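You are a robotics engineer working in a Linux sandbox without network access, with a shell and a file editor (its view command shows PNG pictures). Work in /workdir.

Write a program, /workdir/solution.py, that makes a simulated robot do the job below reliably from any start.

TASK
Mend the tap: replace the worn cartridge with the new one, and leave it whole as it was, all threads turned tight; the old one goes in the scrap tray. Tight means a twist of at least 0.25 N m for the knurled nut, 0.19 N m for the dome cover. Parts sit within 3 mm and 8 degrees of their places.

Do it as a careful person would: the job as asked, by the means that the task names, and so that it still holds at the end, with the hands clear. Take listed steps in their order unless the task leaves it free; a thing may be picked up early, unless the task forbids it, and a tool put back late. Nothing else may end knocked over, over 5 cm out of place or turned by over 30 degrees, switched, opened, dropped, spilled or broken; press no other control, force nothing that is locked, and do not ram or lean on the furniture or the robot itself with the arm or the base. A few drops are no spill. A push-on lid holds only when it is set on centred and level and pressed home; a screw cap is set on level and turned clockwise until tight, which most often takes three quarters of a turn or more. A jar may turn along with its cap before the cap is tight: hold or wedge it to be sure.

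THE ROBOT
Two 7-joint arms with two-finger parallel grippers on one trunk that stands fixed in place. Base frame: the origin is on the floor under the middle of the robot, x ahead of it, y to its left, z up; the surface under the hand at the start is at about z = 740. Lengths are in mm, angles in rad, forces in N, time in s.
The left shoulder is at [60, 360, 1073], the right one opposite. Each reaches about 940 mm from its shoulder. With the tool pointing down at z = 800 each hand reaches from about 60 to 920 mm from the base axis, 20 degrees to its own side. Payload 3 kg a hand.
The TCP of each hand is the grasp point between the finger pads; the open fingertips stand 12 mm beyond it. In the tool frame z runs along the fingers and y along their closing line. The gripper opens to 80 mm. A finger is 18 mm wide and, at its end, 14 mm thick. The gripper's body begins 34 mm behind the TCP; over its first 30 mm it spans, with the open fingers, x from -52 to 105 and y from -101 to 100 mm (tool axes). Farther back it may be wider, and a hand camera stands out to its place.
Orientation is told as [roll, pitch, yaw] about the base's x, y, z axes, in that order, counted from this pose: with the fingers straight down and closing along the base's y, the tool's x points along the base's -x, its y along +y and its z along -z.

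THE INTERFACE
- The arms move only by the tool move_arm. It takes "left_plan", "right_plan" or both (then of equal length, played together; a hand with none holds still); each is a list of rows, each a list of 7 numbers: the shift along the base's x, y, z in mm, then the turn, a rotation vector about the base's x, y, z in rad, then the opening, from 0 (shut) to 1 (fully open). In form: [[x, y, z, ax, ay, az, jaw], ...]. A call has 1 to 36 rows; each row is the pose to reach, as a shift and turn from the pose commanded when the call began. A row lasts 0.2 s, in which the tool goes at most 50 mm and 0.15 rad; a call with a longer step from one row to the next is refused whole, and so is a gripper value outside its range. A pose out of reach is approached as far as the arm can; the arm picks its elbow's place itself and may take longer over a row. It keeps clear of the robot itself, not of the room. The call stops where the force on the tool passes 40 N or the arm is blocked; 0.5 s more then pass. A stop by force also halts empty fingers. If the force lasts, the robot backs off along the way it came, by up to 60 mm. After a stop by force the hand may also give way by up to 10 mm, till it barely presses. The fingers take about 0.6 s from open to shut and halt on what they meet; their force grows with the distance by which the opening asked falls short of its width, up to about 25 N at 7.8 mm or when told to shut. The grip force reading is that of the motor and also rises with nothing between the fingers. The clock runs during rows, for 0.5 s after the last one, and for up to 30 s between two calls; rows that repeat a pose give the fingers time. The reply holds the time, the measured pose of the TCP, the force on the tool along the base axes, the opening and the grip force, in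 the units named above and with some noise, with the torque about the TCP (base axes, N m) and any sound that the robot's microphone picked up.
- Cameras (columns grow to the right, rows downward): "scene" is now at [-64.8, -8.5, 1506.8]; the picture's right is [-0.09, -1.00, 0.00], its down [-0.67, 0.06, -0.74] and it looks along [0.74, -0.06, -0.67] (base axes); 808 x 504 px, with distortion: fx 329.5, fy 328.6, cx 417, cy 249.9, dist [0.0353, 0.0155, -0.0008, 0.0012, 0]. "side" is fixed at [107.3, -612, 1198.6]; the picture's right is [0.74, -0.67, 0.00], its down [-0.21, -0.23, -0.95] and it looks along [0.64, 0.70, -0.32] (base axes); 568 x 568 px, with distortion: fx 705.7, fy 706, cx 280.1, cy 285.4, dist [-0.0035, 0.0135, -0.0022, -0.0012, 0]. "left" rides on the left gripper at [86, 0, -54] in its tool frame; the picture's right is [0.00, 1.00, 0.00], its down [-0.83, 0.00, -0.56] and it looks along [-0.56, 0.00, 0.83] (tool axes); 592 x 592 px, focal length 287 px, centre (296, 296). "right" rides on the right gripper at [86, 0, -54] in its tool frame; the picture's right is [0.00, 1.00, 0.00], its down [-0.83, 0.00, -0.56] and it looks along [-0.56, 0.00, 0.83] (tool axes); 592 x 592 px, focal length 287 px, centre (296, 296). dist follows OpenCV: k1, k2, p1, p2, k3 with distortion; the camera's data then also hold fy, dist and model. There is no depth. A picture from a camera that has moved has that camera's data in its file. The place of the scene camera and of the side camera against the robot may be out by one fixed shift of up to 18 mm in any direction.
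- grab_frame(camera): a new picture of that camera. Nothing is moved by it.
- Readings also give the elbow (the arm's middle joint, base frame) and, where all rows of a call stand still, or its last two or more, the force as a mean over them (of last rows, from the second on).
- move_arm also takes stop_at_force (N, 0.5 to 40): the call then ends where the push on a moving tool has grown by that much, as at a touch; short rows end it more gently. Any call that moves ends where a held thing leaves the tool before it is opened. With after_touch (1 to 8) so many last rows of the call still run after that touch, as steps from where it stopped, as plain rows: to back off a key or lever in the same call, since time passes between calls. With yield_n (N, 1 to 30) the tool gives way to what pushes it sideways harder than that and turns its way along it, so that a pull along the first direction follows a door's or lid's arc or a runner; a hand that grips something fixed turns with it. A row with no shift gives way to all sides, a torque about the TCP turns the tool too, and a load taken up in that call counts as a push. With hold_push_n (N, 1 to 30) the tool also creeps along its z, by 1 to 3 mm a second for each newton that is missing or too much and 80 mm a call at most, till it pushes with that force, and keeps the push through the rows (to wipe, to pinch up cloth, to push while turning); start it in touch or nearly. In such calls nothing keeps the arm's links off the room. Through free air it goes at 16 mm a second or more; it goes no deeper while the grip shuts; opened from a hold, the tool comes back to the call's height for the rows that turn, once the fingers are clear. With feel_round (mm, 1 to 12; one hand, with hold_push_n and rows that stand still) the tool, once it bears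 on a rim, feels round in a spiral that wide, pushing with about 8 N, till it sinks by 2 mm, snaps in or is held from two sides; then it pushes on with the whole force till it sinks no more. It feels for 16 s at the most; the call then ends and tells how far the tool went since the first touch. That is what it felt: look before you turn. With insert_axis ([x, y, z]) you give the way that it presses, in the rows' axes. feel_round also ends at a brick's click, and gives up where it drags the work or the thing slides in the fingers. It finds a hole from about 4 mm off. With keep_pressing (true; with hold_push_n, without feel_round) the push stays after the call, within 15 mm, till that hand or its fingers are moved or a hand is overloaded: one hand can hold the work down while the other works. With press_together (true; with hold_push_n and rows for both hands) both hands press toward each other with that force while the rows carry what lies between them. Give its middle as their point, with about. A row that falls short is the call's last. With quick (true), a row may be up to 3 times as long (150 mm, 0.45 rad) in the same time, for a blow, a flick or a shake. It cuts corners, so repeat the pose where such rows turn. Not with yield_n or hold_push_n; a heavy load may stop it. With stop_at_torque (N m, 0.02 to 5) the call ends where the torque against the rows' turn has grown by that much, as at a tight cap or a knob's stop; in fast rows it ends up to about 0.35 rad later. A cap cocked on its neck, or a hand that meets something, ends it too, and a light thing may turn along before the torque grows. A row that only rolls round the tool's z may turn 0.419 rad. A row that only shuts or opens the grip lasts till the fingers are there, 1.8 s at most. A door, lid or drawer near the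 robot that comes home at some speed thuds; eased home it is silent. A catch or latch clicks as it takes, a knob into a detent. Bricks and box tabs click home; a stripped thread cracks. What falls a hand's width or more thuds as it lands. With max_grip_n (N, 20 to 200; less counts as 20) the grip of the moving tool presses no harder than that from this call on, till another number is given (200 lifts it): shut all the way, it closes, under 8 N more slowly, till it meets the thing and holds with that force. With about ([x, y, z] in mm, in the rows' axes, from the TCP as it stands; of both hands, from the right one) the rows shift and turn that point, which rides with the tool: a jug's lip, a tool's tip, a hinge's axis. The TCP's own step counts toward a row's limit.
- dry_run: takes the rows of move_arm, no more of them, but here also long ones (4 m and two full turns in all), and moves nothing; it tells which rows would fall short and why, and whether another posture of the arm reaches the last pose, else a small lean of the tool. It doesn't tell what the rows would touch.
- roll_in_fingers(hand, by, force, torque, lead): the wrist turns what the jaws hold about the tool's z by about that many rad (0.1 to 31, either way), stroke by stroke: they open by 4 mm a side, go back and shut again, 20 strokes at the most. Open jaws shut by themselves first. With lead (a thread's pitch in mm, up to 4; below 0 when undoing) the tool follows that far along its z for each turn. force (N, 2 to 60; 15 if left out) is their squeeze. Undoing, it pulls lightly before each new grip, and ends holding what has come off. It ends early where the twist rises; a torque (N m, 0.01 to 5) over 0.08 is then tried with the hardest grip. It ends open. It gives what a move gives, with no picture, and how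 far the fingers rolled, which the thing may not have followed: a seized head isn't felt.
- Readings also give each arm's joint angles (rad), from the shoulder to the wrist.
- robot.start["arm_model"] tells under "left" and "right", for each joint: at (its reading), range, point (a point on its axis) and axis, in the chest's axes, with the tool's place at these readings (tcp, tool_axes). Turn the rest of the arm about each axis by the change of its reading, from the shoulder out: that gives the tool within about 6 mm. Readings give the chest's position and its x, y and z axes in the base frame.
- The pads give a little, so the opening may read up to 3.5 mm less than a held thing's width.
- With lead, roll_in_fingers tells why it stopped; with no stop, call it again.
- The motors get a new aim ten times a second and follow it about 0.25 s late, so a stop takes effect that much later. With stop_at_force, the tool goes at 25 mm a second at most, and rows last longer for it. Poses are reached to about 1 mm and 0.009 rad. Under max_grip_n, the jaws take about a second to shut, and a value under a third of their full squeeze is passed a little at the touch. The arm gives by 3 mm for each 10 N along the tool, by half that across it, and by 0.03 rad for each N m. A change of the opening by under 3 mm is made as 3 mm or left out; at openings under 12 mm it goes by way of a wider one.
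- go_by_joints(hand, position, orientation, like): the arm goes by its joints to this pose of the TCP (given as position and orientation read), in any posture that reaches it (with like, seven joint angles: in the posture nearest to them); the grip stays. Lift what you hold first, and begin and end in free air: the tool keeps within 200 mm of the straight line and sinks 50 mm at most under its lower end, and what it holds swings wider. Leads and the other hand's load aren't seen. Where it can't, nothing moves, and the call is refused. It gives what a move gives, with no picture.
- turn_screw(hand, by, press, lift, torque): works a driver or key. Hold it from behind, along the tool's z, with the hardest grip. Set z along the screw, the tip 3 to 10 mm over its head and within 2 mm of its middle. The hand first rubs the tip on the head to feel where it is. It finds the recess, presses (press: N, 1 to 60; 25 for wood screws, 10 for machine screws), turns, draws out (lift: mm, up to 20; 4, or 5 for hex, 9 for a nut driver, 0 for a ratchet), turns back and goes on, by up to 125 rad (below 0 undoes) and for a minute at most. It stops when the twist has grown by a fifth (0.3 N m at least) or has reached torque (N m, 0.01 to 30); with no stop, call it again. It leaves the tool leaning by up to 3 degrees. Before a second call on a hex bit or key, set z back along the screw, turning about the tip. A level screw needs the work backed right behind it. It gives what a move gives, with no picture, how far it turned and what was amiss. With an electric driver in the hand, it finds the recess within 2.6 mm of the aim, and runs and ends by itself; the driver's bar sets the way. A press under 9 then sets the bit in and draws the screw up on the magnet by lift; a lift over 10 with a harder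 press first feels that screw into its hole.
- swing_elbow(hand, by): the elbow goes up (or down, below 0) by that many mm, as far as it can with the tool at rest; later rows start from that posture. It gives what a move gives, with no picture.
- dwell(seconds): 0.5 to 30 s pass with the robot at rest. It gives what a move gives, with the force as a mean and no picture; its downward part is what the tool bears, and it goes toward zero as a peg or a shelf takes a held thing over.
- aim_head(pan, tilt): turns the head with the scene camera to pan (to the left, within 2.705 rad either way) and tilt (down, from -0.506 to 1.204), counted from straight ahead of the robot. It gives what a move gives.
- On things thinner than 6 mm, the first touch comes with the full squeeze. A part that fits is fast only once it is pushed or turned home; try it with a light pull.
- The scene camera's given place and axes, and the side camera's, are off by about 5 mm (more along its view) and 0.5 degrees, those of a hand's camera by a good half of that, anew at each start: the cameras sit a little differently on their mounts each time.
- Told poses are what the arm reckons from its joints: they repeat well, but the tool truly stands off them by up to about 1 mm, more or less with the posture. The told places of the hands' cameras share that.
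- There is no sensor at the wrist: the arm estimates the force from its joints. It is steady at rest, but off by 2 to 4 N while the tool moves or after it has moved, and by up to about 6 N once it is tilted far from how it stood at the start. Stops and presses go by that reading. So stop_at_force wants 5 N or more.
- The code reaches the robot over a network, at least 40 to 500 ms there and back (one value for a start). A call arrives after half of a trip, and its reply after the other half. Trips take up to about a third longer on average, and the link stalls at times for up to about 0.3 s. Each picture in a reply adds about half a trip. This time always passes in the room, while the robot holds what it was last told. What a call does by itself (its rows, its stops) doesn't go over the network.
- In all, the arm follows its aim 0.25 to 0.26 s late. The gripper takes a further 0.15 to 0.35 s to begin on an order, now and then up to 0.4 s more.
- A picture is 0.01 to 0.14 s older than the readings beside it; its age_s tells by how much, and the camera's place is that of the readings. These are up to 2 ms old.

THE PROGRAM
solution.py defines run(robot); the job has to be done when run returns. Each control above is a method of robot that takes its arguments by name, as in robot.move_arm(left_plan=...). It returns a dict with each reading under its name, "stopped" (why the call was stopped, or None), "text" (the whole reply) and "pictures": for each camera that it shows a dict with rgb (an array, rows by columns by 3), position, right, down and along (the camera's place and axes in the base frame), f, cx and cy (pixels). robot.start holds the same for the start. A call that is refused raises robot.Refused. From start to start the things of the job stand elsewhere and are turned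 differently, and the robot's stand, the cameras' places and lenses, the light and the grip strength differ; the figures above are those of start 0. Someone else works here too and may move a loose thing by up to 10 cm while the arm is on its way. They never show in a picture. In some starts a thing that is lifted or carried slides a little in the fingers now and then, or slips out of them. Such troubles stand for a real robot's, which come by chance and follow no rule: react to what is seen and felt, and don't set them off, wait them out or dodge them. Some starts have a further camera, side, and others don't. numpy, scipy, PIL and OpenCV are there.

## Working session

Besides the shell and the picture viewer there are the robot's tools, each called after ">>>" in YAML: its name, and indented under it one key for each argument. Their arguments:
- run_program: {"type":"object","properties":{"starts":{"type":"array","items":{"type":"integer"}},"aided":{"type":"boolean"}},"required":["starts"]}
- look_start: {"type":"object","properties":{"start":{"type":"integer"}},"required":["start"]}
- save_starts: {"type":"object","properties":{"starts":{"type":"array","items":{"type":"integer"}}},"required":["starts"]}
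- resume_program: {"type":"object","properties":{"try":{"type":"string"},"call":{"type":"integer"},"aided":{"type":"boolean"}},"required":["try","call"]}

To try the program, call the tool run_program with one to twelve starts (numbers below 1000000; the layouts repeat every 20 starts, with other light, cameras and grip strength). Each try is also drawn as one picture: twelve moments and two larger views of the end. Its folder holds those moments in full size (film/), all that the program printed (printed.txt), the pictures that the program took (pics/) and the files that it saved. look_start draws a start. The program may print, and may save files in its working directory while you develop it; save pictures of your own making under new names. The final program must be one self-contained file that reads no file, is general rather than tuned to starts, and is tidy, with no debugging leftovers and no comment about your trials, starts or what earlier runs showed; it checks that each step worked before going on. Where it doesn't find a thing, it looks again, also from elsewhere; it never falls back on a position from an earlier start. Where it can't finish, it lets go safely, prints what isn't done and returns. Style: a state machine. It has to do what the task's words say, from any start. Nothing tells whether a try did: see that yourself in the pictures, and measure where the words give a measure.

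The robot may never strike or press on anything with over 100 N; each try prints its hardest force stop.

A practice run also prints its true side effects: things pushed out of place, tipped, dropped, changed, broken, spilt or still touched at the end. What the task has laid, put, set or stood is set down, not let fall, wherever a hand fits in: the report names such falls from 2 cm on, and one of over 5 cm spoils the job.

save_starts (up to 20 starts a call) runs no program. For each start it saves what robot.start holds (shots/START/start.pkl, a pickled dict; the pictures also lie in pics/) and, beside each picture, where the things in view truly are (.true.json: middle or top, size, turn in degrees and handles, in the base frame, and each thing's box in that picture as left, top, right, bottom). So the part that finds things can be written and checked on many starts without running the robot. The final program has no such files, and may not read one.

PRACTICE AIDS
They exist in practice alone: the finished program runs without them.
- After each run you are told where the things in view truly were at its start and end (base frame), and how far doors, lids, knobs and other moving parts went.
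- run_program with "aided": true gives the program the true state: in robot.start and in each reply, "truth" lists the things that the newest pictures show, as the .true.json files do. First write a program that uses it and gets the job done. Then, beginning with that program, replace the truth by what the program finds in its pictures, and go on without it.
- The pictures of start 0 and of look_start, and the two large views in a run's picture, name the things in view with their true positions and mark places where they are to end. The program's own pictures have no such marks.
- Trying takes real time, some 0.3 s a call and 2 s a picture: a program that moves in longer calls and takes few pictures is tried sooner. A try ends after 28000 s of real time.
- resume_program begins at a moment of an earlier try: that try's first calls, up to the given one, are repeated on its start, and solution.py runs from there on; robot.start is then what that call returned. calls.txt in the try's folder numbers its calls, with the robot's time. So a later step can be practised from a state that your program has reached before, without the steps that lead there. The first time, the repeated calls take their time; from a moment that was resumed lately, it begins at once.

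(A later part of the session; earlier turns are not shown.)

```bash
cd /workdir && cat src/p2_sight.py
```

```text
# --------------------------------------------------------------------- sight

# Materials by their tint, which is (log R/G, log G/B) less that of the board, and by how spotty they are.
MATERIALS = {
    'beige': lambda u, v, spots: (abs(u - 0.04) < 0.2) & (abs(v - 0.04) < 0.2),
    'rusty': lambda u, v, spots: (abs(u - 0.09) < 0.23) & (abs(v - 0.2) < 0.33) & (spots > 2.5),
    'oak': lambda u, v, spots: (u > 0.02) & (u < 0.35) & (v > 0.07) & (v < 0.35),
    'blue': lambda u, v, spots: (u < -0.25) & (v < -0.42),
    'red': lambda u, v, spots: (u > 0.25) & (v < 0.08),
}
HAND_COVERS_FROM_ROW = 530


def grain_of(image, blur):
    """Each pixel's edge direction as a complex number of twice its angle; small where no edge is."""
    red, green, blue = cv2.split(cv2.GaussianBlur(image, (0, 0), blur))
    doubled, power = 0, (0.02 / (0.5 + blur)) ** 2
    for channel in ((red + green + blue) / 3, red - green, green - blue):
        gx, gy = (cv2.Sobel(channel, cv2.CV_32F, *order) / 8 for order in ((1, 0), (0, 1)))
        doubled, power = doubled + (gy - 1j * gx) ** 2, power + gx * gx + gy * gy
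    return doubled / power


def spots_of(image):
    """How much a picture varies round each pixel in its calmest direction, as against its usual pixel."""
    light = cv2.GaussianBlur(image[..., 1:].mean(2), (0, 0), 1.0)
    gx, gy = (cv2.Sobel(light, cv2.CV_32F, *order) for order in ((1, 0), (0, 1)))
    xx, yy, xy = (cv2.GaussianBlur(product, (0, 0), 3.0) for product in (gx * gx, gy * gy, gx * gy))
    spots = np.sqrt(np.maximum((xx + yy) / 2 - np.hypot((xx - yy) / 2, xy), 0))
    return spots / np.clip(np.median(spots), 0.04, 0.07)


class View:
    """A picture with its camera.  `mount` corrects the camera's told place and axes."""

    def __init__(self, picture, on_hand, mount=np.zeros(6), board_tint=np.zeros(2)):
        self.told = Pose(np.array(picture['position'], float),
                         Rotation.from_matrix(np.c_[picture['right'], picture['down'],
                                                    picture['along']]).as_matrix())
        self.focal = np.array([picture['f'], picture.get('fy', picture['f'])], np.float32)
        self.centre = np.array([picture['cx'], picture['cy']], np.float32)
        self.rgb = np.ascontiguousarray(picture['rgb'][:HAND_COVERS_FROM_ROW if on_hand else None])
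        if picture.get('dist') is not None:
            lens = np.r_[np.c_[np.diag(self.focal), self.centre], [UP]]
            self.rgb = cv2.undistort(self.rgb, lens, np.array(picture['dist'], float))
        self.size = np.array(self.rgb.shape[1::-1])
        smooth = cv2.GaussianBlur(self.rgb.astype(np.float32), (0, 0), 0.7)
        self.lab = cv2.cvtColor(smooth / 255, cv2.COLOR_RGB2Lab)
        self.log = np.log(smooth + 8)
        self.tint = cv2.GaussianBlur(-np.diff(self.log, axis=2), (0, 0), 0.8) - board_tint
        self.spots = spots_of(self.log)
        self.grains, self.unexplained = {}, np.ones(self.rgb.shape[:2], np.uint8)
        self.remount(mount)

    def remount(self, mount):
        self.camera = self.told.times(Pose(mount[:3], Rotation.from_rotvec(mount[3:]).as_matrix()))

    def project(self, points):
        local = self.camera.inward(points)
        return local[..., :2] / np.maximum(local[..., 2:], 1.0) * self.focal + self.centre

    def shows(self, pixels, margin=0):
        return ((pixels >= margin) & (pixels <= self.size - 1 - margin)).all(-1)

    def sample(self, image, pixels):
        index = np.rint(np.clip(pixels, 0, self.size - 1)).astype(int)
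        return image[index[..., 1], index[..., 0]]

    def made_of(self, material, points):
        pixels = self.project(points)
        tint = self.sample(self.tint, pixels)
        return MATERIALS[material](tint[..., 0], tint[..., 1], self.sample(self.spots, pixels)) & self.shows(pixels)

    def usual_tint(self, points):
        """The tint of the brighter half of these points."""
        pixels = self.project(points)
        pixels = pixels[self.shows(pixels)]
        if len(pixels) < 20:
            return np.zeros(2)
        light = self.sample(self.log, pixels).sum(1)
        return np.median(self.sample(self.tint, pixels)[light >= np.median(light)], axis=0)

    def grain(self, blur):
        blur = round(max(blur, 0.5) * 2) / 2
        if blur not in self.grains:
            grain = grain_of(self.log, blur) * self.unexplained
            self.grains[blur] = np.dstack([grain.real, grain.imag]).astype(np.float32)
        return self.grains[blur]

    def pass_over(self, points):
        """Blot out a thing that is known to be there, so that nothing else is matched to it."""
        pixels = self.project(points)
        if self.shows(pixels, -100).all():
            cv2.fillConvexPoly(self.unexplained, cv2.convexHull(np.int32(np.rint(pixels))), 0)
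            self.grains.clear()

    def nearest_edges(self, points, tangents, reach):
        """Where the picture has an edge across each model point: place, normal, weight."""
        pixels = self.project(points)
        along = self.project(points + 0.1 * tangents) - pixels
        along /= np.linalg.norm(along, axis=1, keepdims=True) + 1e-9
        normals = along[:, ::-1] * [1, -1]
        steps = span(reach + 1, 0.5)
        profile = 0
        for side in (-1.5, 0.0, 1.5):
            probes = (pixels + side * along)[:, None] + steps[:, None] * normals[:, None]
            probes = np.clip(probes, -10, 2000).astype(np.float32)
            profile = profile + cv2.remap(self.lab, probes[..., 0], probes[..., 1], cv2.INTER_LINEAR) / 3
        slope = np.linalg.norm((profile[:, 2:] - profile[:, :-2]) * [1, 1.5, 1.5], axis=2)
        before, here, after, steps = slope[:, :-2], slope[:, 1:-1], slope[:, 2:], steps[2:-2]
        merit = ((here >= before) & (here > after)) * np.minimum(here, 12) * np.exp(-(steps / reach) ** 2)
        best = merit.argmax(1)
        a, b, c = (values[np.arange(len(best)), best] for values in (before, here, after))
        offset = steps[best] + np.clip(0.25 * (a - c) / np.minimum(a - 2 * b + c, -1e-6), -0.5, 0.5)
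        found = (merit.max(1) > 0) & (b > 1.0) & self.shows(pixels, reach + 2)
        return pixels + offset[:, None] * normals, normals, found * np.minimum(b / 6, 1)


def skin_match(view, shape, positions, axes):
    """The share of a shape's coloured points that look right, for each position."""
    shares = [view.made_of(material, positions[:, None] + points[:, :3] @ axes.T).mean(1)
              for material, points in shape.skins]
    return np.mean(shares, axis=0) if shares else np.ones(len(positions))


def edge_match(view, shape, positions, axes, blur):
    """How well the picture's edges run along the shape's, up to 1, for each position."""
    if not len(shape.edges):
        return np.zeros(len(positions))
    turn = axes.T @ view.camera.axes
    origins, offsets, tangents = (np.float32(vectors.T) for vectors in (
        view.camera.inward(positions), shape.edges[:, :3] @ turn, shape.edges[:, 3:] @ turn))
    points = origins[:, :, None] + offsets[:, None]
    x, y = points[:2] / np.maximum(points[2], 1)
    dx, dy = tangents[0] - x * tangents[2], tangents[1] - y * tangents[2]
    grain = cv2.remap(view.grain(blur), x * view.focal[0] + view.centre[0], y * view.focal[1] + view.centre[1],
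                      cv2.INTER_NEAREST)
    square = dx * dx + dy * dy + 1e-9
    cosine, sine = (dx * dx - dy * dy) / square, 2 * dx * dy / square
    if not shape.outlined:
        return (grain[..., 0] * cosine + grain[..., 1] * sine).mean(1)
    # Seen from its side a tube is mostly parallel lines, which must not be enough for a match.
    weight = np.sqrt(square)
    weight /= weight.sum(1, keepdims=True)
    cosine, sine = (part - (weight * part).sum(1, keepdims=True) for part in (cosine, sine))
    return ((weight * (grain[..., 0] * cosine + grain[..., 1] * sine)).sum(1)
            / np.maximum((weight * (cosine * cosine + sine * sine)).sum(1), 0.5))


def match(view, shape, pose):
    """Edge and colour match of a shape at one pose."""
    shape, place = shape.seen_from(pose.inward(view.camera.position)), pose.position[None]
    return (float(edge_match(view, shape, place, pose.axes, 0.5)[0]),
            float(skin_match(view, shape, place, pose.axes)[0]))


def likeness(matches):
    """Edge and colour match in one number."""
    edges, colour = matches
    return edges + 0.4 * colour


def resemblance(views, part, pose):
    return np.mean([likeness(match(view, part.from_any_side, pose)) for view in views])


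def support(views, shape, pose):
    """How much of the pictures a shape at this pose explains: the more edges that match, the better."""
    return sum((match(view, shape, pose)[0] - 0.3)
               * len(shape.seen_from(pose.inward(view.camera.position)).edges) for view in views)


def sweep(views, shape, positions, rotations, step, count=1):
    """The best few of all these poses of a shape; the positions lie `step` apart."""
    middle, scored = positions.mean(0), []
    for axes in rotations:
        likely, score = positions, np.zeros(len(positions))
        for view in views:
            seen = shape.seen_from(Pose(middle, axes).inward(view.camera.position))
            blur = 0.4 * step * view.focal[0] / np.linalg.norm(middle - view.camera.position)
            skin = skin_match(view, seen, likely, axes)
            keep = skin >= 0.6 * skin.max()
            likely = likely[keep]
            score = score[keep] + edge_match(view, seen, likely, axes, blur) + 0.4 * skin[keep]
        scored += [(score[i], likely[i], axes) for i in np.argsort(-score)[:20 * count]]
    best = []
    for _, position, axes in sorted(scored, key=lambda entry: -entry[0]):
        if all(np.linalg.norm(position - pose.position) > 4 * step for pose in best):
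            best.append(Pose(position, axes))
            if len(best) == count:
                break
    return best


def adjust(layout, spread, reaches=(5, 4, 3, 2, 2)):
    """Robust least squares on edges.

    layout(change) yields (view, edges, pose) for a change of the unknowns, and
    `spread` tells how far each unknown may be off.  Returns the best change.
    """
    spread = np.asarray(spread, float)
    free = np.eye(len(spread))[spread > 0] * spread
    state = np.zeros(len(free))
    for reach in reaches:
        targets = [view.nearest_edges(pose.outward(edges[:, :3]), edges[:, 3:] @ pose.axes.T, reach)
                   for view, edges, pose in layout(state @ free)]

        def misses(values):
            return np.concatenate([((view.project(pose.outward(edges[:, :3])) - places) * normals).sum(1)
                                   for (view, edges, pose), (places, normals, _)
                                   in zip(layout(values @ free), targets)])

        miss = misses(state)
        slopes = np.stack([(misses(state + nudge) - miss) * 1e3 for nudge in 1e-3 * np.eye(len(free))], 1)
        trust = np.concatenate([target[2] for target in targets])
        step = np.zeros(len(free))
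        for _ in range(6):
            weight = trust * np.clip(1 - ((miss + slopes @ step) / max(0.8 * reach, 1.5)) ** 2, 0, 1) ** 2
            step = -np.linalg.solve(slopes.T @ (slopes * weight[:, None]) + np.eye(len(free)),
                                    slopes.T @ (weight * miss) + state)
        state = state + step
    return state @ free


def refine(views, shape, pose, spread):
    """The pose near this one at which the shape fits the pictures best."""
    seen = [(view, shape.seen_from(pose.inward(view.camera.position)).edges) for view in views]
    return pose.nudged(adjust(lambda change: [(*pair, pose.nudged(change)) for pair in seen], spread))


def calibrate(views, shape, pose, height_spread):
    """From several views of one thing: the camera's mount and the thing's pose."""
    edges = [shape.seen_from(pose.inward(view.camera.position)).edges for view in views]

    def layout(change):
        for view, seen in zip(views, edges):
            view.remount(change[6:])
            yield view, seen, pose.nudged(change)

    def agreement(change):
        return sum(match(view, shape, moved)[0] for view, _, moved in layout(change))

    spread = [5, 5, height_spread, 0, 0, 0.05] + [3] * 3 + [0.005] * 3
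    reaches = (28, 24, 20, 16, 12, 10, 8, 6, 4, 3, 2, 2)
    change = max((adjust(layout, spread, reaches[first:]) for first in (0, 2, 4)), key=agreement)
    for view in views:
        view.remount(change[6:])
    return change[6:], pose.nudged(change)


def all_yaws(step, within=np.pi, about=0.0):
    return [turned(about + yaw) for yaw in span(within, step)]


def find_flat(view, shape, centre, half, step, rotations, height_spread=0.3, count=3):
    """The best (match, pose) of a shape that stands at the centre's height, or None."""
    positions = centre + lattice(span(half, step), span(half, step))
    positions = positions[view.shows(view.project(positions + shape.edges[:, 2].mean() * UP))]
    if not len(positions):
        return None
    spread = [step + 2, step + 2, height_spread, 0, 0, 0.1 * (len(rotations) > 1)]
    found = []
    for pose in sweep([view], shape, positions, rotations, step, count):
        pose = refine([view], shape, pose, spread)
        found.append((match(view, shape, pose), pose))
    return best_of(found)


def find_rectangles(view, material, length, width, centre, half, count):
    """Poses of the level rectangles of this size and material that stand out best round a point."""
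    cell = 3.0
    steps, reach = span(half, cell), span(np.hypot(length, width) / 2 + 2 * cell, cell)
    points = centre + lattice(steps, steps)
    pixels = view.project(points).reshape(len(steps), -1, 2)
    plan = cv2.remap(view.log, np.clip(pixels, -10, 2000).astype(np.float32), None, cv2.INTER_LINEAR)
    grain = grain_of(plan, 1.0) * view.shows(pixels, 3)
    colour = view.made_of(material, points).reshape(grain.shape).astype(np.float32)
    best, yaws = np.zeros(grain.shape), np.zeros(grain.shape)
    for yaw in np.arange(0, np.pi, 0.05):
        local = abs(lattice(reach, reach) @ turned(yaw)).reshape(len(reach), -1, 3)
        past_end, past_side = local[..., 0] - length / 2, local[..., 1] - width / 2
        sides, ends = (abs(past_side) < cell) & (past_end < 0), (abs(past_end) < cell) & (past_side < 0)
        inside = (past_end < 0) & (past_side < 0)
        along = (grain * np.exp(-2j * yaw)).real.astype(np.float32)
        score = (cv2.filter2D(along, -1, (sides / sides.sum() - ends / ends.sum()) / 2)
                 + 0.3 * cv2.filter2D(colour, -1, inside / inside.sum()))
        yaws[score > best] = yaw
        best = np.maximum(best, score)
    best, found = best.ravel(), []
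    while len(found) < count and best.max() > 0.35:
        top = best.argmax()
        found.append(Pose(points[top], turned(yaws.ravel()[top])))
        best[np.linalg.norm(points - points[top], axis=1) < 30] = 0
    return found


def best_of(found):
    return max(filter(None, found), key=lambda entry: likeness(entry[0]), default=None)


def find_tap(view, stack, centre, half):
    """The best (match, pose) of the tap within `half` of this point on the board, or None."""
    shape, found = tap_shape(stack), []
    for block in find_rectangles(view, 'oak', 140, 200, centre + BLOCK_HEIGHT * UP, half + 130, 3):
        for yaw in (block.yaw, block.yaw + np.pi):
            axis = at_height(block.position - 15 * heading(yaw), centre[2])
            found.append(find_flat(view, shape, axis, 21, 3.0, all_yaws(0.04, 0.08, yaw), 4, 2))
    return best_of(found)


def track_tap(view, stack, last):
    """The tap's pose if it is about where it was, else None."""
    found = find_flat(view, tap_shape(stack), last.position, 6, 1.0, all_yaws(0.02, 0.08, last.yaw), count=1)
    if found and found[0][0] > 0.4 and match(view, BLOCK, found[1])[0] > 0.2:
        return found[1]
    return None


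def find_tray(view, centre, half):
    """The tray's pose within `half` of this point on the board, or None."""
    found = best_of(
        find_flat(view, TRAY, at_height(rim.position, centre[2]), 9, 3.0, all_yaws(0.05, 0.1, rim.yaw), count=1)
        for rim in find_rectangles(view, 'red', 128, 108, centre + TRAY_HEIGHT * UP, half + 90, 3))
    return found[1] if found and min(found[0]) > 0.35 else None


def find_standing(view, part, centre, half):
    """The pose of a part that stands upright within `half` of this point, or None."""
    found = find_flat(view, part.shape, centre, half, 2.0, [np.eye(3)])
    if not found or found[0][0] < (0.4 if part.shape.skins else 0.55) or found[0][1] < 0.4:
        return None
    if not part.key:
        return found[1]
    return refine([view], part.whole, keyed([view], part, found[1]), [1, 1, 0.3, 0, 0, 0.05])


def keyed(views, part, pose):
    """A part's pose, turned about its own axis to where its handle or lug is seen."""
    return sweep(views, part.key, pose.position[None], [pose.axes @ turn for turn in all_yaws(0.035)], 0.7)[0]


def attitudes(part, step):
    """Tilt by tilt, the rotations that a fallen part may have."""
    for tilt in np.linspace(0, part.most_tilt, 1 + round(part.most_tilt / step)):
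        count = 1 + int(2 * np.pi * np.sin(tilt) / step)
        yield [turned(yaw) @ pitched(tilt) for yaw in np.linspace(0, 2 * np.pi, count, endpoint=False)]


def find_resting(view, part, ground):
    """Where a part seems to rest on these points, in any attitude: pairs of support and middle."""
    shape, found = part.all_round.raised(-part.middle), []
    ground = ground[view.shows(view.project(ground), 10)]
    _, tiles = np.unique((ground[:, :2] - ground[:1, :2]) // 128, axis=0, return_inverse=True)
    for rotations in attitudes(part, np.pi / 10):
        lift = -(shape.cloud @ rotations[0].T)[:, 2].min()
        for tile in set(tiles):
            for pose in sweep([view], shape, ground[tiles == tile] + lift * UP, rotations, 4.0, 2):
                pose = refine([view], shape, pose, [4, 4, 4, 0.2, 0.2, 0.2])
                edges, colour = match(view, shape, pose)
                if edges > 0.33 and colour > 0.3:
                    found.append((support([view], shape, pose), pose.position))
    leads = []
    for lead in sorted(found, key=lambda lead: -lead[0]):
        if all(apart(lead[1], middle) > 25 for _, middle in leads):
            leads.append(lead)
    return leads


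def best_lead(leads, tried):
    """The untried one of these middles that has the most support from all views, or None."""
    fresh = [middle for _, middle in leads if all(apart(middle, other) > 15 for other in tried)]
    return max(fresh, default=None,
               key=lambda middle: sum(weight for weight, other in leads if apart(middle, other) < 15))


def find_seated(views, part, stack, tap):
    """The pose of a part if the tap looks more as if it sat squarely on top than not; else None."""
    tap = refine(views, tap_shape([]), tap, [1, 1, 0, 0, 0, 0.01])
    best, proud = max((support(views, tap_shape(stack + [part], proud), tap), proud) for proud in range(12))
    return tap.along(part.seat + proud) if best > support(views, tap_shape(stack), tap) + 30 else None


def stem_turn(view, seat):
    """By how much a seated cartridge is turned against this pose: the mean of a fit to its stem and to all of it."""
    near = seat.position + lattice(span(1.5, 0.5), span(1.5, 0.5))
    stem, = sweep([view], STEM, near, all_yaws(0.02, 0.12, seat.yaw), 0.5)
    stem = refine([view], STEM, stem, [1, 1, 0.5, 0, 0, 0.1])
    whole = refine([view], NEW.whole, stem, [1, 1, 3, 0, 0, 0.1])
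    return np.mean([wrapped(pose.yaw - seat.yaw) for pose in (stem, whole)])


def find_on_stem(views, tap):
    """The lever's pose if it rests on the stem, with its handle level or drooping; else None."""
    shape = LEVER.from_any_side
    positions = tap.outward(lattice(span(3, 3), span(3, 3), LEVER.seat + np.arange(0, 22, 3)))
    rotations = [turn @ pitched(droop) for turn in all_yaws(0.06) for droop in (0.0, 0.1, 0.2)]
    pose = refine(views, shape, sweep(views, shape, positions, rotations, 3.0)[0], [2, 2, 2, 0.1, 0.1, 0.1])
    return pose if resemblance(views, LEVER, pose) > 1.0 else None


def find_askew(views, part, middle, height_play, is_possible):
    """The pose of a part in any possible attitude with its middle near this point, or None."""
    shape, found = part.all_round.raised(-part.middle), []
    middles = middle + lattice(span(15, 3), span(15, 3), span(height_play, 3))
    tilts = list(attitudes(part, 0.19))
    for first in range(0, len(tilts), 3):
        for pose in sweep(views, shape, middles, sum(tilts[first:first + 3], []), 3.0, 2):
            found.append(refine(views, shape, pose, [3, 3, 3, 0.1, 0.1, 0.1]).along(-part.middle))
    shape = part.from_any_side
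    if part.key:
        found = [refine(views, shape, keyed(views, part, pose), [1, 1, 1, 0.1, 0.1, 0.1]) for pose in found]
    for lie in part.lies:
        pose, = sweep(views, shape.raised(-part.middle), middles, [turn @ lie for turn in all_yaws(0.06)], 3.0)
        found.append(refine(views, shape, pose.along(-part.middle), [2, 2, 2, 0.05, 0.05, 0.05]))
    pose = max(filter(is_possible, found), key=lambda pose: support(views, shape, pose), default=None)
    return pose if pose and resemblance(views, part, pose) > part.likeness else None


def recheck(view, shape, pose):
    """The pose of a thing if it is still within a few millimetres of this one, else None."""
    found = find_flat(view, replace(shape, skins=[]), pose.position, 5, 1.0, [pose.axes], count=1)
    return found[1] if found and found[0][0] > 0.35 else None


def find_held(view, part, hand, expected):
    """A held part's pose in the hand's frame, or None.  It may have slid or tipped."""
    whole = part.shape_at(expected)
    shape = Shape(whole.edges[np.hypot(*whole.edges[:, :2].T) < 40], whole.solids,
                  outlined=whole.outlined).raised(-part.grip)
    pivot, best = hand.times(expected).along(part.grip).position, None
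    for aside, down, lean in ((3, 3, 0.0), (12, 12 + part.height - part.grip, 0.42)):
        slides = lattice(span(aside, 1.0), span(1, 1.0), np.arange(-down, aside + 1)) @ hand.axes.T
        rotations = [hand.axes @ pitched(angle) @ expected.axes for angle in span(lean, 0.07)]
        pose, = sweep([view], shape, pivot + slides, rotations, 1.0)
        pose = refine([view], shape, pose, [2, 2, 2, 0.02, 0.02, 0])
        quality = match(view, shape, pose)[0]
        if best is None or quality > best[0] + 0.08:
            best = quality, pose
        if quality > 0.7:
            break
    return best[1].along(-part.grip).seen_from(hand) if best[0] > 0.3 else None
```

```bash
cd /workdir && cat src/p3_arm.py
```

```text
# ---------------------------------------------------------------------- arms

FULL_OPENING = 80.0
FINGERTIP = 12.0            # beyond the TCP
CAMERA_BEHIND = 86.0        # the hand's x axis points from its camera to its fingers
EASY_REACH = 780.0          # from the shoulder, with the tool pointing down


def hand_axes(yaw, lean=0.0, cant=0.0):
    """The hand's z points to its wrist; a positive lean brings its camera up, cant tips it sideways."""
    return turned(yaw) @ Rotation.from_rotvec([cant, lean, 0.0]).as_matrix()


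def hand_angles(axes):
    """Yaw, lean and cant of a hand with these axes."""
    _, _, z, w = Rotation.from_matrix(axes).as_quat()
    yaw = 2 * np.arctan2(z, w)
    cant, lean, _ = Rotation.from_matrix(turned(-yaw) @ axes).as_rotvec()
    return yaw, lean, cant


def hand_boxes(opening):
    """The left half of a hand as boxes, each by two corners: body, camera, finger and fingertip."""
    inside = opening / 2
    return np.array([[(-60, 0, 34), (52, 101, 260)], [(-100, 0, 46), (-60, 50, 130)],
                     [(-10, inside, 8), (10, inside + 24, 34)],
                     [(-9, inside, -FINGERTIP), (9, inside + 15, 8)]])


def hand_cloud(opening):
    """Points all through the front of a hand."""
    half = np.vstack([lattice(*np.linspace(low, np.minimum(high, [60, 110, 60]), 12).T)
                      for low, high in hand_boxes(opening)])
    return np.vstack([half, half * [1, -1, 1]])


def hand_depth(axes, opening):
    """How far the lowest point of a hand with these axes lies under its TCP."""
    down = -axes[2]
    down[1] = abs(down[1])
    return float((hand_boxes(opening) * down).max(1).sum(1).max())


def clearance(obstacles, hand, opening):
    """The least gap between a hand at this pose and a cloud of points."""
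    local = hand.inward(obstacles)
    local[:, 1] = abs(local[:, 1])
    return float(min(np.linalg.norm(local - np.clip(local, low, high), axis=1).min(initial=100)
                     for low, high in hand_boxes(opening)))


@dataclass(eq=False)
class Stance:
    """A pose of the hand, by its TCP and its angles."""
    point: np.ndarray
    yaw: float
    lean: float = 0.0
    cant: float = 0.0

    @classmethod
    def of(cls, pose):
        return cls(pose.position, *hand_angles(pose.axes))

    @property
    def axes(self):
        return hand_axes(self.yaw, self.lean, self.cant)

    @property
    def way_out(self):
        """The steepest way up along which the fingers slide past what is between them."""
        closing = self.axes[:, 1]
        return unit(UP - closing[2] * closing)


class Arm:
    """One arm with its camera.  It keeps track of the pose that was last commanded."""

    def __init__(self, robot, side):
        self.robot, self.side, self.reply = robot, side, robot.start
        self.sounds = ''
        model = robot.start['arm_model'][side]
        self.shoulder = (np.array(robot.start['chest position'])
                         + np.array(model['point'][0]) @ np.array(robot.start['chest axes']))
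        low, high = model['range'][-1]
        self.wrist_middle = np.sign(model['axis'][-1][2]) * (low + high) / 2
        self.wrist_play = (high - low) / 2 - 0.25
        self.opening_asked = FULL_OPENING
        self.lean = self.cant = 0.0
        self.mount, self.board_tint, self.calibrated = np.zeros(6), np.zeros(2), False
        self.outer_side = np.sign(self.shoulder[1])
        self.easy_posture = self.reading('joint angles')
        self.adopt_pose()

    def reading(self, name):
        return np.array(self.reply[f'{self.side}_{name}'], float)

    @property
    def pose(self):
        return Pose(self.reading('position'), Rotation.from_euler('xyz', self.reading('orientation')).as_matrix())

    @property
    def opening(self):
        return float(self.reading('opening'))

    @property
    def push(self):
        """The upward force on the tool."""
        return float(self.reading('force')[2])

    @property
    def twist(self):
        return float(self.reading('moment')[2])

    @property
    def upper_arm_roll(self):
        return abs(self.reading('joint angles')[2])

    def listen(self):
        """Forget the sounds that came so far."""
        self.sounds = ''

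    def heard(self, *sounds):
        """Which of these sounds came last, or None."""
        return next(reversed(re.findall('|'.join(sounds), self.sounds)), None)

    def play(self, poses, **options):
        self.reply = self.robot.move_arm(**{f'{self.side}_plan': self.rows(poses)}, **options)
        self.sounds += ''.join(re.findall('heard:(.*)', self.reply['text']))

    def adopt_pose(self):
        self.aim = self.pose
        self.yaw = self.wrist_yaw(hand_angles(self.aim.axes)[0], self.aim.position)

    def easy_yaw(self, point):
        """The yaw in the middle of what the wrist allows over this point."""
        return np.arctan2(*(point - self.shoulder)[1::-1]) + self.wrist_middle

    def wrist_yaw(self, yaw, point):
        middle = self.easy_yaw(point)
        return middle + wrapped(yaw - middle)

    def stretch(self, point):
        return apart(point, self.shoulder)

    def rows(self, poses):
        rows, last = [], np.zeros(3)
        for pose in poses:
            turn = Rotation.from_matrix(pose.axes @ self.aim.axes.T).as_rotvec()
            if np.linalg.norm(turn - last) > np.pi:     # past a half turn it has to go on the same way round
                turn -= 2 * np.pi * unit(turn)
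            rows.append(np.r_[pose.position - self.aim.position, turn, self.opening_asked / FULL_OPENING].tolist())
            last = turn
        return rows

    def way(self, to, angles, step, turn):
        """The poses on the straight way to a point and to these angles of the hand, and each one's turn."""
        first = np.array([self.yaw, self.lean, self.cant])
        astray = Rotation.from_matrix(hand_axes(*first).T @ self.aim.axes).as_rotvec()
        angle = abs(angles - first).sum() + np.linalg.norm(astray)
        count = int(max(1, np.ceil(np.linalg.norm(to - self.aim.position) / step), np.ceil(angle / turn - 0.05)))
        return [Pose(self.aim.position + share * (to - self.aim.position),
                     hand_axes(*(first + share * (angles - first)))
                     @ Rotation.from_rotvec((1 - share) * astray).as_matrix())
                for share in np.arange(1, count + 1) / count], angle / count

    def can_reach(self, stance, via_height):
        """Whether the hand can come down on a stance from that height."""
        point, yaw = stance.point, stance.yaw
        if abs(yaw - self.easy_yaw(point)) > self.wrist_play or self.stretch(point) > EASY_REACH + 20:
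            return False
        poses = self.way(at_height(point, via_height), np.array([yaw, 0.0, 0.0]), 400, 1.0)[0]
        poses += [Pose(poses[-1].position, stance.axes), Pose(point, stance.axes)]
        return 'every row is in reach' in self.robot.dry_run(**{f'{self.side}_plan': self.rows(poses)})['text']

    def move(self, to=None, yaw=None, lean=None, cant=None, opening=None, step=35.0, turn=0.12, rest=0, **options):
        """Go straight to a pose; what is left out stays.  Returns why the move was stopped, or None."""
        to = self.aim.position if to is None else np.array(to, float)
        angles = np.array([old if new is None else new
                           for old, new in ((self.yaw, yaw), (self.lean, lean), (self.cant, cant))])
        if opening is not None:
            self.opening_asked = float(np.clip(opening, 0, FULL_OPENING))
        poses, turn = self.way(to, angles, step, turn)
        poses += poses[-1:] * rest
        self.yaw, self.lean, self.cant = angles
        per_call = int(min(36, 3.0 / max(turn, 0.01)))
        for first in range(0, len(poses), per_call):
            batch = poses[first:first + per_call]
            self.play(batch, **options)
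            self.aim = batch[-1]
            if self.reply['stopped']:
                self.adopt_pose()
                if 'left the tool' in self.reply['stopped']:
                    raise Slip(f'a part has slipped out of the {self.side} hand')
                return self.reply['stopped']
        return None

    def shift(self, dz, **options):
        return self.move(self.aim.position + dz * UP, **options)

    def go(self, to=None, yaw=None, **options):
        """Move through free air, and check that the hand got there."""
        to = self.aim.position if to is None else to
        yaw = self.yaw if yaw is None else yaw
        for allowed in (1.5, 4.0, 4.0):
            if self.move(to, yaw, **options):
                break
            if np.linalg.norm(self.pose.position - to) < allowed:
                return
            self.adopt_pose()
        raise Trouble(f'the {self.side} hand did not get where it should')

    def set_fingers(self, opening, **options):
        self.move(opening=opening, rest=1, **options)

    def feel_in(self, radius):
        """Feel round under a light push till the held part sinks in."""
        self.play([self.aim] * 4, hold_push_n=8, feel_round=radius)
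        self.adopt_pose()

    def untwist(self):
        """Take an easy posture with the hand where it is."""
        with suppress(self.robot.Refused):
            self.reply = self.robot.go_by_joints(
                hand=self.side, position=self.reading('position').tolist(),
                orientation=self.reading('orientation').tolist(), like=self.easy_posture.tolist())
        self.adopt_pose()

    def look(self):
        picture = self.robot.grab_frame(camera=self.side)['pictures'][self.side]
        return View(picture, True, self.mount, self.board_tint)
```

```bash
cd /workdir && sed -n 1,420p src/p4_job.py
```

```text
# ------------------------------------------------------------------- the job

class State(Enum):
    FIND_TAP = auto()
    MEASURE = auto()
    FIND_KIT = auto()
    CHOOSE = auto()
    TAKE_OFF = auto()
    HAND_OVER = auto()
    PUT_DOWN = auto()
    CHECK_PLACE = auto()
    PICK_UP = auto()
    DRAG = auto()
    SEAT = auto()
    FASTEN = auto()
    RECOVER = auto()
    GIVE_UP = auto()
    WITHDRAW = auto()
    END = auto()


MENDED = [NEW, NUT, DOME, LEVER]
LOOK_ALIKE = {NUT, DOME, LEVER}
TRAVEL_HEIGHT = 200.0       # of the TCP above the board: the fingers clear the lever
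MOST_LEAN = 0.85            # of a hand that works on the board
MEETING_PLACES = lattice((130,), (-120, 120), (235,))       # for two hands, in the tap's frame
TOPPLED = pitched(np.pi / 2)        # the attitude that a fallen part is taken to have till it is seen
FARTHEST_BEHIND = 132.0     # from the tap, at which a fallen part is looked for
DRAG_LENGTH = 36.0
STROKE = 2.4                # one turn of the wrist on a thread
TWIST_MARGIN = 1.4          # a measured twist counts from so many times what is asked for
END_TWIST = 0.6             # is only met at the very end of a thread, N m
STEM_PLAY = 0.03            # by which the cartridge may stand turned against the tap
FIRM_PRESS = 25.0           # on the lever, even if it snaps sooner
FAILURES_ALLOWED = 5        # of one step with one part
STEPS_ALLOWED = 150


class Job:
    def __init__(self, robot):
        self.robot = robot
        self.arms = [Arm(robot, 'left'), Arm(robot, 'right')]
        self.board = TABLE_HEIGHT + BOARD_THICKNESS
        self.measured = False                       # the board's height has been felt
        self.tap = self.tray = None
        self.stack = [WORN, NUT, DOME, LEVER]       # what is on the tap, from the bottom up
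        self.loose = {}                             # where the other parts were last known to be
        self.tight = {NUT, DOME}                    # whose threads are turned tight
        self.fastened = set()                       # put back and seen to be home
        self.scrapped = False
        self.part = None                            # the part being worked on
        self.held = None                            # its pose in the hand, while it is held
        self.spot = None                            # where it is to be put down; None for the tray
        self.astray = False                         # it has not yet been seen in a proper place
        self.proud = 0.0                            # how high it stands if it fell back on the tap
        self.slipped = False                        # it has just left the fingers
        self.retakes = 0                            # tries left to set it down properly after a fall
        self.stance, self.bad_stances = None, []    # that of this step, and those that led to trouble

    def run(self, state=State.FIND_TAP):
        failures, steps = Counter(), 0
        while state is not State.END:
            steps, self.stance = steps + 1, None
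            try:
                state = getattr(self, state.name.lower())()
            except (Trouble, self.robot.Refused, ValueError, cv2.error) as trouble:
                print(f'{state.name}: {trouble}')
                self.slipped |= isinstance(trouble, Slip)
                if self.stance and not self.slipped:
                    self.bad_stances.append(self.stance)
                failures[state, self.part] += 1
                if state in (State.GIVE_UP, State.WITHDRAW):
                    state = State.END
                else:
                    state = State.RECOVER if failures[state, self.part] <= FAILURES_ALLOWED else State.GIVE_UP
            if state in (State.CHOOSE, State.CHECK_PLACE) and steps > STEPS_ALLOWED:
                state = State.GIVE_UP
        self.report()

    def report(self):
        missing = [f'the {part.name} is not fast in its place' for part in MENDED if part not in self.fastened]
        if not self.scrapped:
            missing.append('the worn cartridge is not in the scrap tray')
        print('Not done: ' + '; '.join(missing) + '.' if missing else 'The tap is mended.')

    # ---- the lie of the land

    def in_tray(self, points):
        return (abs(self.tray.inward(points)[..., :2]) < TRAY.edges[:, :2].max(0)).all(-1)

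    def ground(self, points):
        """These points, set on what lies under them: block, tray, board or table."""
        x, y, _ = self.tap.inward(points).T
        height = np.select([(abs(x - 15) < 70) & (abs(y) < 100),
                            self.in_tray(points) if self.tray else False,
                            (abs(x - 70) < 160) & (abs(y) < 440)],
                           [BLOCK_HEIGHT, TRAY_FLOOR, 0.0], -BOARD_THICKNESS)
        return points * [1, 1, 0] + np.multiply.outer(self.board + height, UP)

    def obstacles(self, without=None):
        """Points all over what a hand could run into."""
        loose = {part: pose.outward(part.whole.cloud) for part, pose in self.loose.items()}
        # A part that has rolled off the board's back shows that the room is free as far as it lies.
        rearmost = min((self.tap.inward(cloud)[:, 0].min() for cloud in loose.values()), default=0.0)
        backdrop = BACKDROP + [np.clip(rearmost + ROOM_BEHIND, -50, 0), 0, 0]
        clouds = [self.tap.outward(np.vstack([tap_shape(self.stack).cloud, TAP_BULK, backdrop]))]
        if self.tray:
            clouds.append(self.tray.outward(TRAY.cloud))
        return np.vstack(clouds + [cloud for part, cloud in loose.items() if part is not without])

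    def seat_pose(self, part):
        return self.tap.along(part.seat)

    def stands_on_board(self, pose):
        return pose.tilt < 0.01 and abs(pose.position[2] - self.board) < 2

    def may_lie_at(self, part, middles):
        """Whether a part can have its middle at these points: not far behind the board, and not in another part."""
        possible = self.tap.inward(middles)[..., 0] > -FARTHEST_BEHIND
        for other, place in self.loose.items():
            if other is not part:
                possible &= np.linalg.norm(middles - place.along(other.middle).position, axis=-1) > 20
        return possible

    def is_possible(self, part, pose):
        """Whether a part can lie there, and is not sunk in what is under it."""
        points = pose.outward(part.whole.cloud)
        ground = np.min([self.ground(points + play)[:, 2] for play in lattice((-5, 5), (-5, 5))], axis=0)
        return self.may_lie_at(part, pose.along(part.middle).position) and (ground - points[:, 2]).max() < 13

    # ---- moving about

    @property
    def travel_height(self):
        hanging = -self.held.outward(self.part.whole.cloud)[:, 2].min() if self.held else 0.0
        return self.board + max(TRAVEL_HEIGHT, hanging + 165)

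    def rise(self):
        arm = self.arm
        if arm.aim.position[2] < self.travel_height:
            arm.go(at_height(arm.aim.position, self.travel_height), step=25)

    def travel(self, point, yaw, opening=None):
        """Up, across and down to an upright pose at or above the travel height."""
        self.rise()
        if np.hypot(self.arm.lean, self.arm.cant) > 0.5:
            self.arm.go(lean=0.0, cant=0.0)
        self.arm.go(at_height(point, max(point[2], self.travel_height)), yaw, lean=0.0, cant=0.0, opening=opening)
        if self.held:
            self.check_grip()

    def hover(self, stance, above, opening=None):
        """Bring the hand over a stance, tilted as it will be there."""
        tilt = dict(lean=stance.lean, cant=stance.cant)
        point = stance.point + above * stance.way_out / stance.way_out[2]
        self.travel(point, stance.yaw, opening)
        if np.hypot(stance.lean, stance.cant) > 0.2:
            self.arm.go(**tilt)
        self.arm.go(point, step=25, **tilt)

    def feel_down(self, point, step, force):
        """Lower the TCP toward a point; True if the hand comes to stand on something first."""
        for _ in range(4):
            if not self.arm.move(point, step=step, stop_at_force=force):
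                return False
            if self.is_blocked():
                break
        return True

    def is_blocked(self):
        """After a stop by force: whether the hand really stands on something."""
        arm = self.arm
        height = arm.pose.position[2]
        arm.shift(-2.5, step=1.5)
        blocked = arm.pose.position[2] > height - 1.0
        arm.shift(2.5 if blocked else 0.0)
        return blocked

    def rest_place(self, arm):
        return np.array([400.0, arm.shoulder[1] * 1.35, self.board + 340])

    def park(self):
        """Take the empty hand to its resting place, and the arm to an easy posture."""
        self.travel(self.rest_place(self.arm), 0.0)
        if self.arm.upper_arm_roll > 0.6:
            self.arm.untwist()

    def use(self, arm):
        """Make this the working arm; the other one goes out of its way."""
        for other in self.arms:
            if other is not arm and apart(other.aim.position, self.rest_place(other)) > 10:
                self.arm = other
                self.park()
        self.arm = arm

    def nearest_arm(self, point):
        return min(self.arms, key=lambda arm: arm.stretch(point))

    def best_stance(self, options, opening, floor):
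        """Of these pairs of a cost and a stance over a floor, the best that has room and is in reach."""
        arm, ranked = self.arm, []
        obstacles = self.obstacles(self.part)
        obstacles = obstacles[obstacles[:, 2] > floor + 2]
        for cost, stance in options:
            stance.yaw = arm.wrist_yaw(stance.yaw, stance.point)
            axes, way_out = stance.axes, stance.way_out
            room = min(clearance(obstacles, Pose(stance.point + out * way_out + above * UP, axes), opening)
                       for out, above in ((0, 0), (30, 0), (40, 25), (40, 60), (40, 110)))
            if room > 3:
                cost += 60 * sum(apart(stance.point, other.point) < 30 and abs(stance.yaw - other.yaw) < 0.6
                                 for other in self.bad_stances)
                ranked.append((cost + 4 * abs(stance.yaw - 0.5 * arm.easy_yaw(stance.point)) - min(room, 25),
                               stance))
        ranked.sort(key=lambda entry: entry[0])
        self.stance = next((stance for _, stance in ranked[:80] if arm.can_reach(stance, self.travel_height)), None)
        return self.stance

    # ---- looking

    def look_down(self, point, ahead=CAMERA_BEHIND, higher=0.0, yaw=None):
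        """A view of a point from above, with the TCP `ahead` of it (86 puts the camera right over it)."""
        arm, obstacles = self.arm, self.obstacles()
        height = self.travel_height + higher
        wanted = arm.yaw if yaw is None else yaw
        options = []
        for turn, nearer, _ in lattice(span(np.pi, 0.3), (0, 30, 60)):
            option = arm.wrist_yaw(wanted + turn, point)
            place = at_height(point, height) + ahead * heading(option)
            nearer += max(0.0, arm.stretch(place) - EASY_REACH + 10)
            place = place + nearer * at_height(arm.shoulder - place, 0) / arm.stretch(place)
            if clearance(obstacles, Pose(place, hand_axes(option)), FULL_OPENING) > 8:
                options.append((abs(option - wanted) + nearer / 10, Stance(place, option)))
        for _, stance in sorted(options, key=lambda entry: entry[0]):
            if arm.can_reach(stance, height):
                self.travel(stance.point, stance.yaw)
                return arm.look() if arm.board_tint.any() else self.white_balanced(self.tap.position)
        raise OutOfSight('no place to look from is in reach')

    def white_balanced(self, near):
        """A view in which the board beside this point sets the camera's idea of colours."""
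        view = self.arm.look()
        tint = view.usual_tint(near + lattice(np.arange(-200, 60, 10), span(420, 10)))
        self.arm.board_tint = self.arm.board_tint + tint
        view.tint -= tint
        return view

    def look_at_tap(self, yaw=None):
        """Bring the tap's pose up to date, and return the view."""
        yaw = self.arm.yaw if yaw is None else yaw
        for turn in (0.0, 0.9, -0.9):
            view = self.look_down(self.tap.position, 70, yaw=yaw + turn)
            pose = track_tap(view, self.stack, self.tap)
            if pose:
                self.tap = Pose(at_height(pose.position, self.board), pose.axes)
                return view
            found = find_tap(self.look_down(self.tap.position, 0, 100), self.stack, self.tap.position, 150)
            if found and found[0][0] > 0.4:
                self.tap = Pose(at_height(found[1].position, self.board), found[1].axes)
        raise Trouble('the tap does not look as it should')

    def reach_for(self, point):
        """With an empty hand, get ready to look at this point: with the other arm if it is too far."""
        if self.held:
            return
        if self.arm.stretch(point) > EASY_REACH + 60:
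            self.use(self.nearest_arm(point))
        if not self.arm.calibrated:
            self.fit_camera(*self.views_round_tap(), 0.3)
        if self.arm.upper_arm_roll > 1.25:
            self.park()

    def search_points(self, last):
        """Where to look for a thing: its last place, then all over the board."""
        points = self.tap.outward(np.vstack([lattice((70,), (-110, 110, -330, 330)),
                                             lattice((-20, 190), (-150, 150))]))
        if last is None:
            return list(points)
        return [last.position] + sorted(points, key=lambda point: apart(point, last.position))

    def behind_tap(self, view, points):
        """Whether the camera's lines of sight to these points pass through the tap."""
        shares = np.linspace(0, 1, 40)[:, None, None]
        probes = self.tap.inward(points + shares * (view.camera.position - points))
        return ((np.hypot(probes[..., 0], probes[..., 1]) < 28) & (probes[..., 2] < 150)).any(0)

    def locate(self, part):
        """Find a loose part, and measure its pose."""
        pose = next(filter(None, self.sightings(part, self.loose.get(part))), None)
        if pose is None:
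            raise Trouble(f'the {part.name} is not to be found')
        self.loose[part] = pose
        return pose

    def sightings(self, part, last):
        """Tries at finding a loose part, the likeliest first; each gives its pose or None."""
        stood = last is None or last.tilt < 0.3
        if last and apart(last.position, self.tap.position) < 90:
            yield self.measure_on_tap(part)
        if last:
            with suppress(OutOfSight):
                yield self.measure_at(part, last.along(part.middle).position, stood)
        leads, tried = [], []
        for point in self.search_points(last):
            with suppress(OutOfSight):
                self.reach_for(point)
                view = self.look_down(point, 0, 40)
                ground = self.ground(point + lattice(span(188, 4), span(188, 4)))
                in_question = self.may_lie_at(part, ground + 12 * UP) & ~self.behind_tap(view, ground)
                leads += find_resting(view, part, ground[in_question])
            for _ in range(2):
                middle = best_lead(leads, tried)
                if middle is not None:
                    tried.append(middle)
                    with suppress(OutOfSight):
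                        yield self.measure_at(part, middle, stood)

    def measure_at(self, part, middle, stood):
        """The pose of a part with its middle near this point, or None.  `stood` tells that it is likely upright."""
        pose = stood and self.measure_standing(part, middle)
        if pose:
            return pose
        views = self.two_views(middle)
        pose = find_askew(views, part, middle + 6 * UP, 18, partial(self.is_possible, part))
        if pose is None or self.is_mistaken(views, part, pose):
            return None
        return (pose.tilt < 0.25 and self.measure_standing(part, pose.position)) or pose

    def is_mistaken(self, views, part, pose):
        """Whether what was taken for a part looks more like another one, which has then been moved there."""
        middle = pose.along(part.middle).position
        for other in self.loose:
            if other is not part and {part, other} <= LOOK_ALIKE:
                rival = find_askew(views, other, middle, 9,
                                   lambda rival: np.linalg.norm(rival.along(other.middle).position - middle) < 15)
                if rival and resemblance(views, other, rival) > resemblance(views, part, pose):
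                    self.loose[other] = rival
                    return True
        return False

    def measure_standing(self, part, point):
        """The pose of a part that stands upright near this point, measured from straight above; or None."""
        for _ in range(3):
            self.reach_for(point)
            view = self.look_down(point)
            for other, place in self.loose.items():
                if other is not part:
                    view.pass_over(place.outward(other.whole.cloud))
            pose = find_standing(view, part, self.ground(point), 120)
            if pose is None or self.behind_tap(view, pose.position[None])[0]:
                break
            point = pose.position
            if apart(point, view.camera.position) < 14 and abs(self.ground(point) - point)[2] < 2:
                return pose
        return None

    def two_views(self, point):
        """Views of a point from two sides, both clear of the tap."""
        self.reach_for(point)
        toward_tap = np.arctan2(*(self.tap.position - point)[1::-1])
        yaw = toward_tap if 20 < apart(point, self.tap.position) < 200 else self.arm.easy_yaw(point)
        views = [self.look_down(point, 20, yaw=yaw + turn) for turn in (-1.1, 1.1)]
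        if apart(*(view.camera.position for view in views)) < 60:       # the hand has had no room to turn
            aside = np.copysign(90, self.tap.inward(point)[1]) * self.tap.axes[:, 1]
            with suppress(OutOfSight):
                views[1] = self.look_down(point + aside, 20)
        return views

    def measure_on_tap(self, part):
        """The pose of a part that has fallen back on to the tap, squarely or not; or None."""
        views = self.two_views(self.tap.position)
        pose = find_on_stem(views, self.tap) if part is LEVER else find_seated(views, part, self.stack, self.tap)
        if pose:
            return pose
        over = self.seat_pose(part).along(part.middle + 27).position
        pose = find_askew(views, part, over, 27, partial(self.is_possible, part))
        return None if pose and self.is_seated(part, pose) else pose

    def is_seated(self, part, pose):
        """Whether a part at this pose sits on the tap as it would just before it is fastened."""
        x, y, z = self.seat_pose(part).inward(pose.position)
        return part is not LEVER and np.hypot(x, y) < 4 and z < 12 and pose.tilt < 0.15

    def locate_tray(self):
        for point in self.search_points(self.tray):
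            for _ in range(2):
                self.reach_for(point)
                pose = find_tray(self.look_down(point, 20, 30), at_height(point, self.board), 250)
                if pose is None:
                    break
                self.tray, seen_at = pose, point
                point = pose.position
                if apart(point, seen_at) < 120:
                    return
        raise Trouble('the scrap tray is not to be found')

    def free_spots(self, arms):
        """Places for the part that these arms reach, the best first: roomy, near, and back from the front edge."""
        taken = cKDTree(self.obstacles(self.part)[:, :2])
        busy = self.tray.position if self.tray else self.tap.position
        wanted = HANDLE_LENGTH + 10 if self.part is LEVER else 68
        ranked = []
        for place in lattice(np.arange(0, 190, 20), span(380, 20)):
            point = self.tap.outward(place)
            room, stretch = taken.query(point[:2])[0], max(arm.stretch(point) for arm in arms)
            if room > 58 and stretch < EASY_REACH - 20 and not (self.tray and self.in_tray(point)):
                ranked.append((apart(point, self.tap.position) - 0.3 * apart(point, busy) + 0.5 * stretch
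                               + 1.5 * max(0, 460 - min(arm.stretch(point) for arm in arms))
                               + 8 * max(0, wanted - room) + 150 * (abs(place[1]) < 170)
                               + 2 * max(0, place[0] - 120), point))
        return [point for _, point in sorted(ranked, key=lambda entry: entry[0])]

    def free_spot(self, arms):
        """The best of those places that is seen to be bare."""
        view = None
        for point in self.free_spots(arms):
            patch = point + np.vstack([ring(radius, 0, 24)[:, :3] for radius in (8, 20, 32, 44)])
            if not (view and apart(point, view.camera.position) < 170
                    and view.shows(view.project(patch), 5).all()):
```

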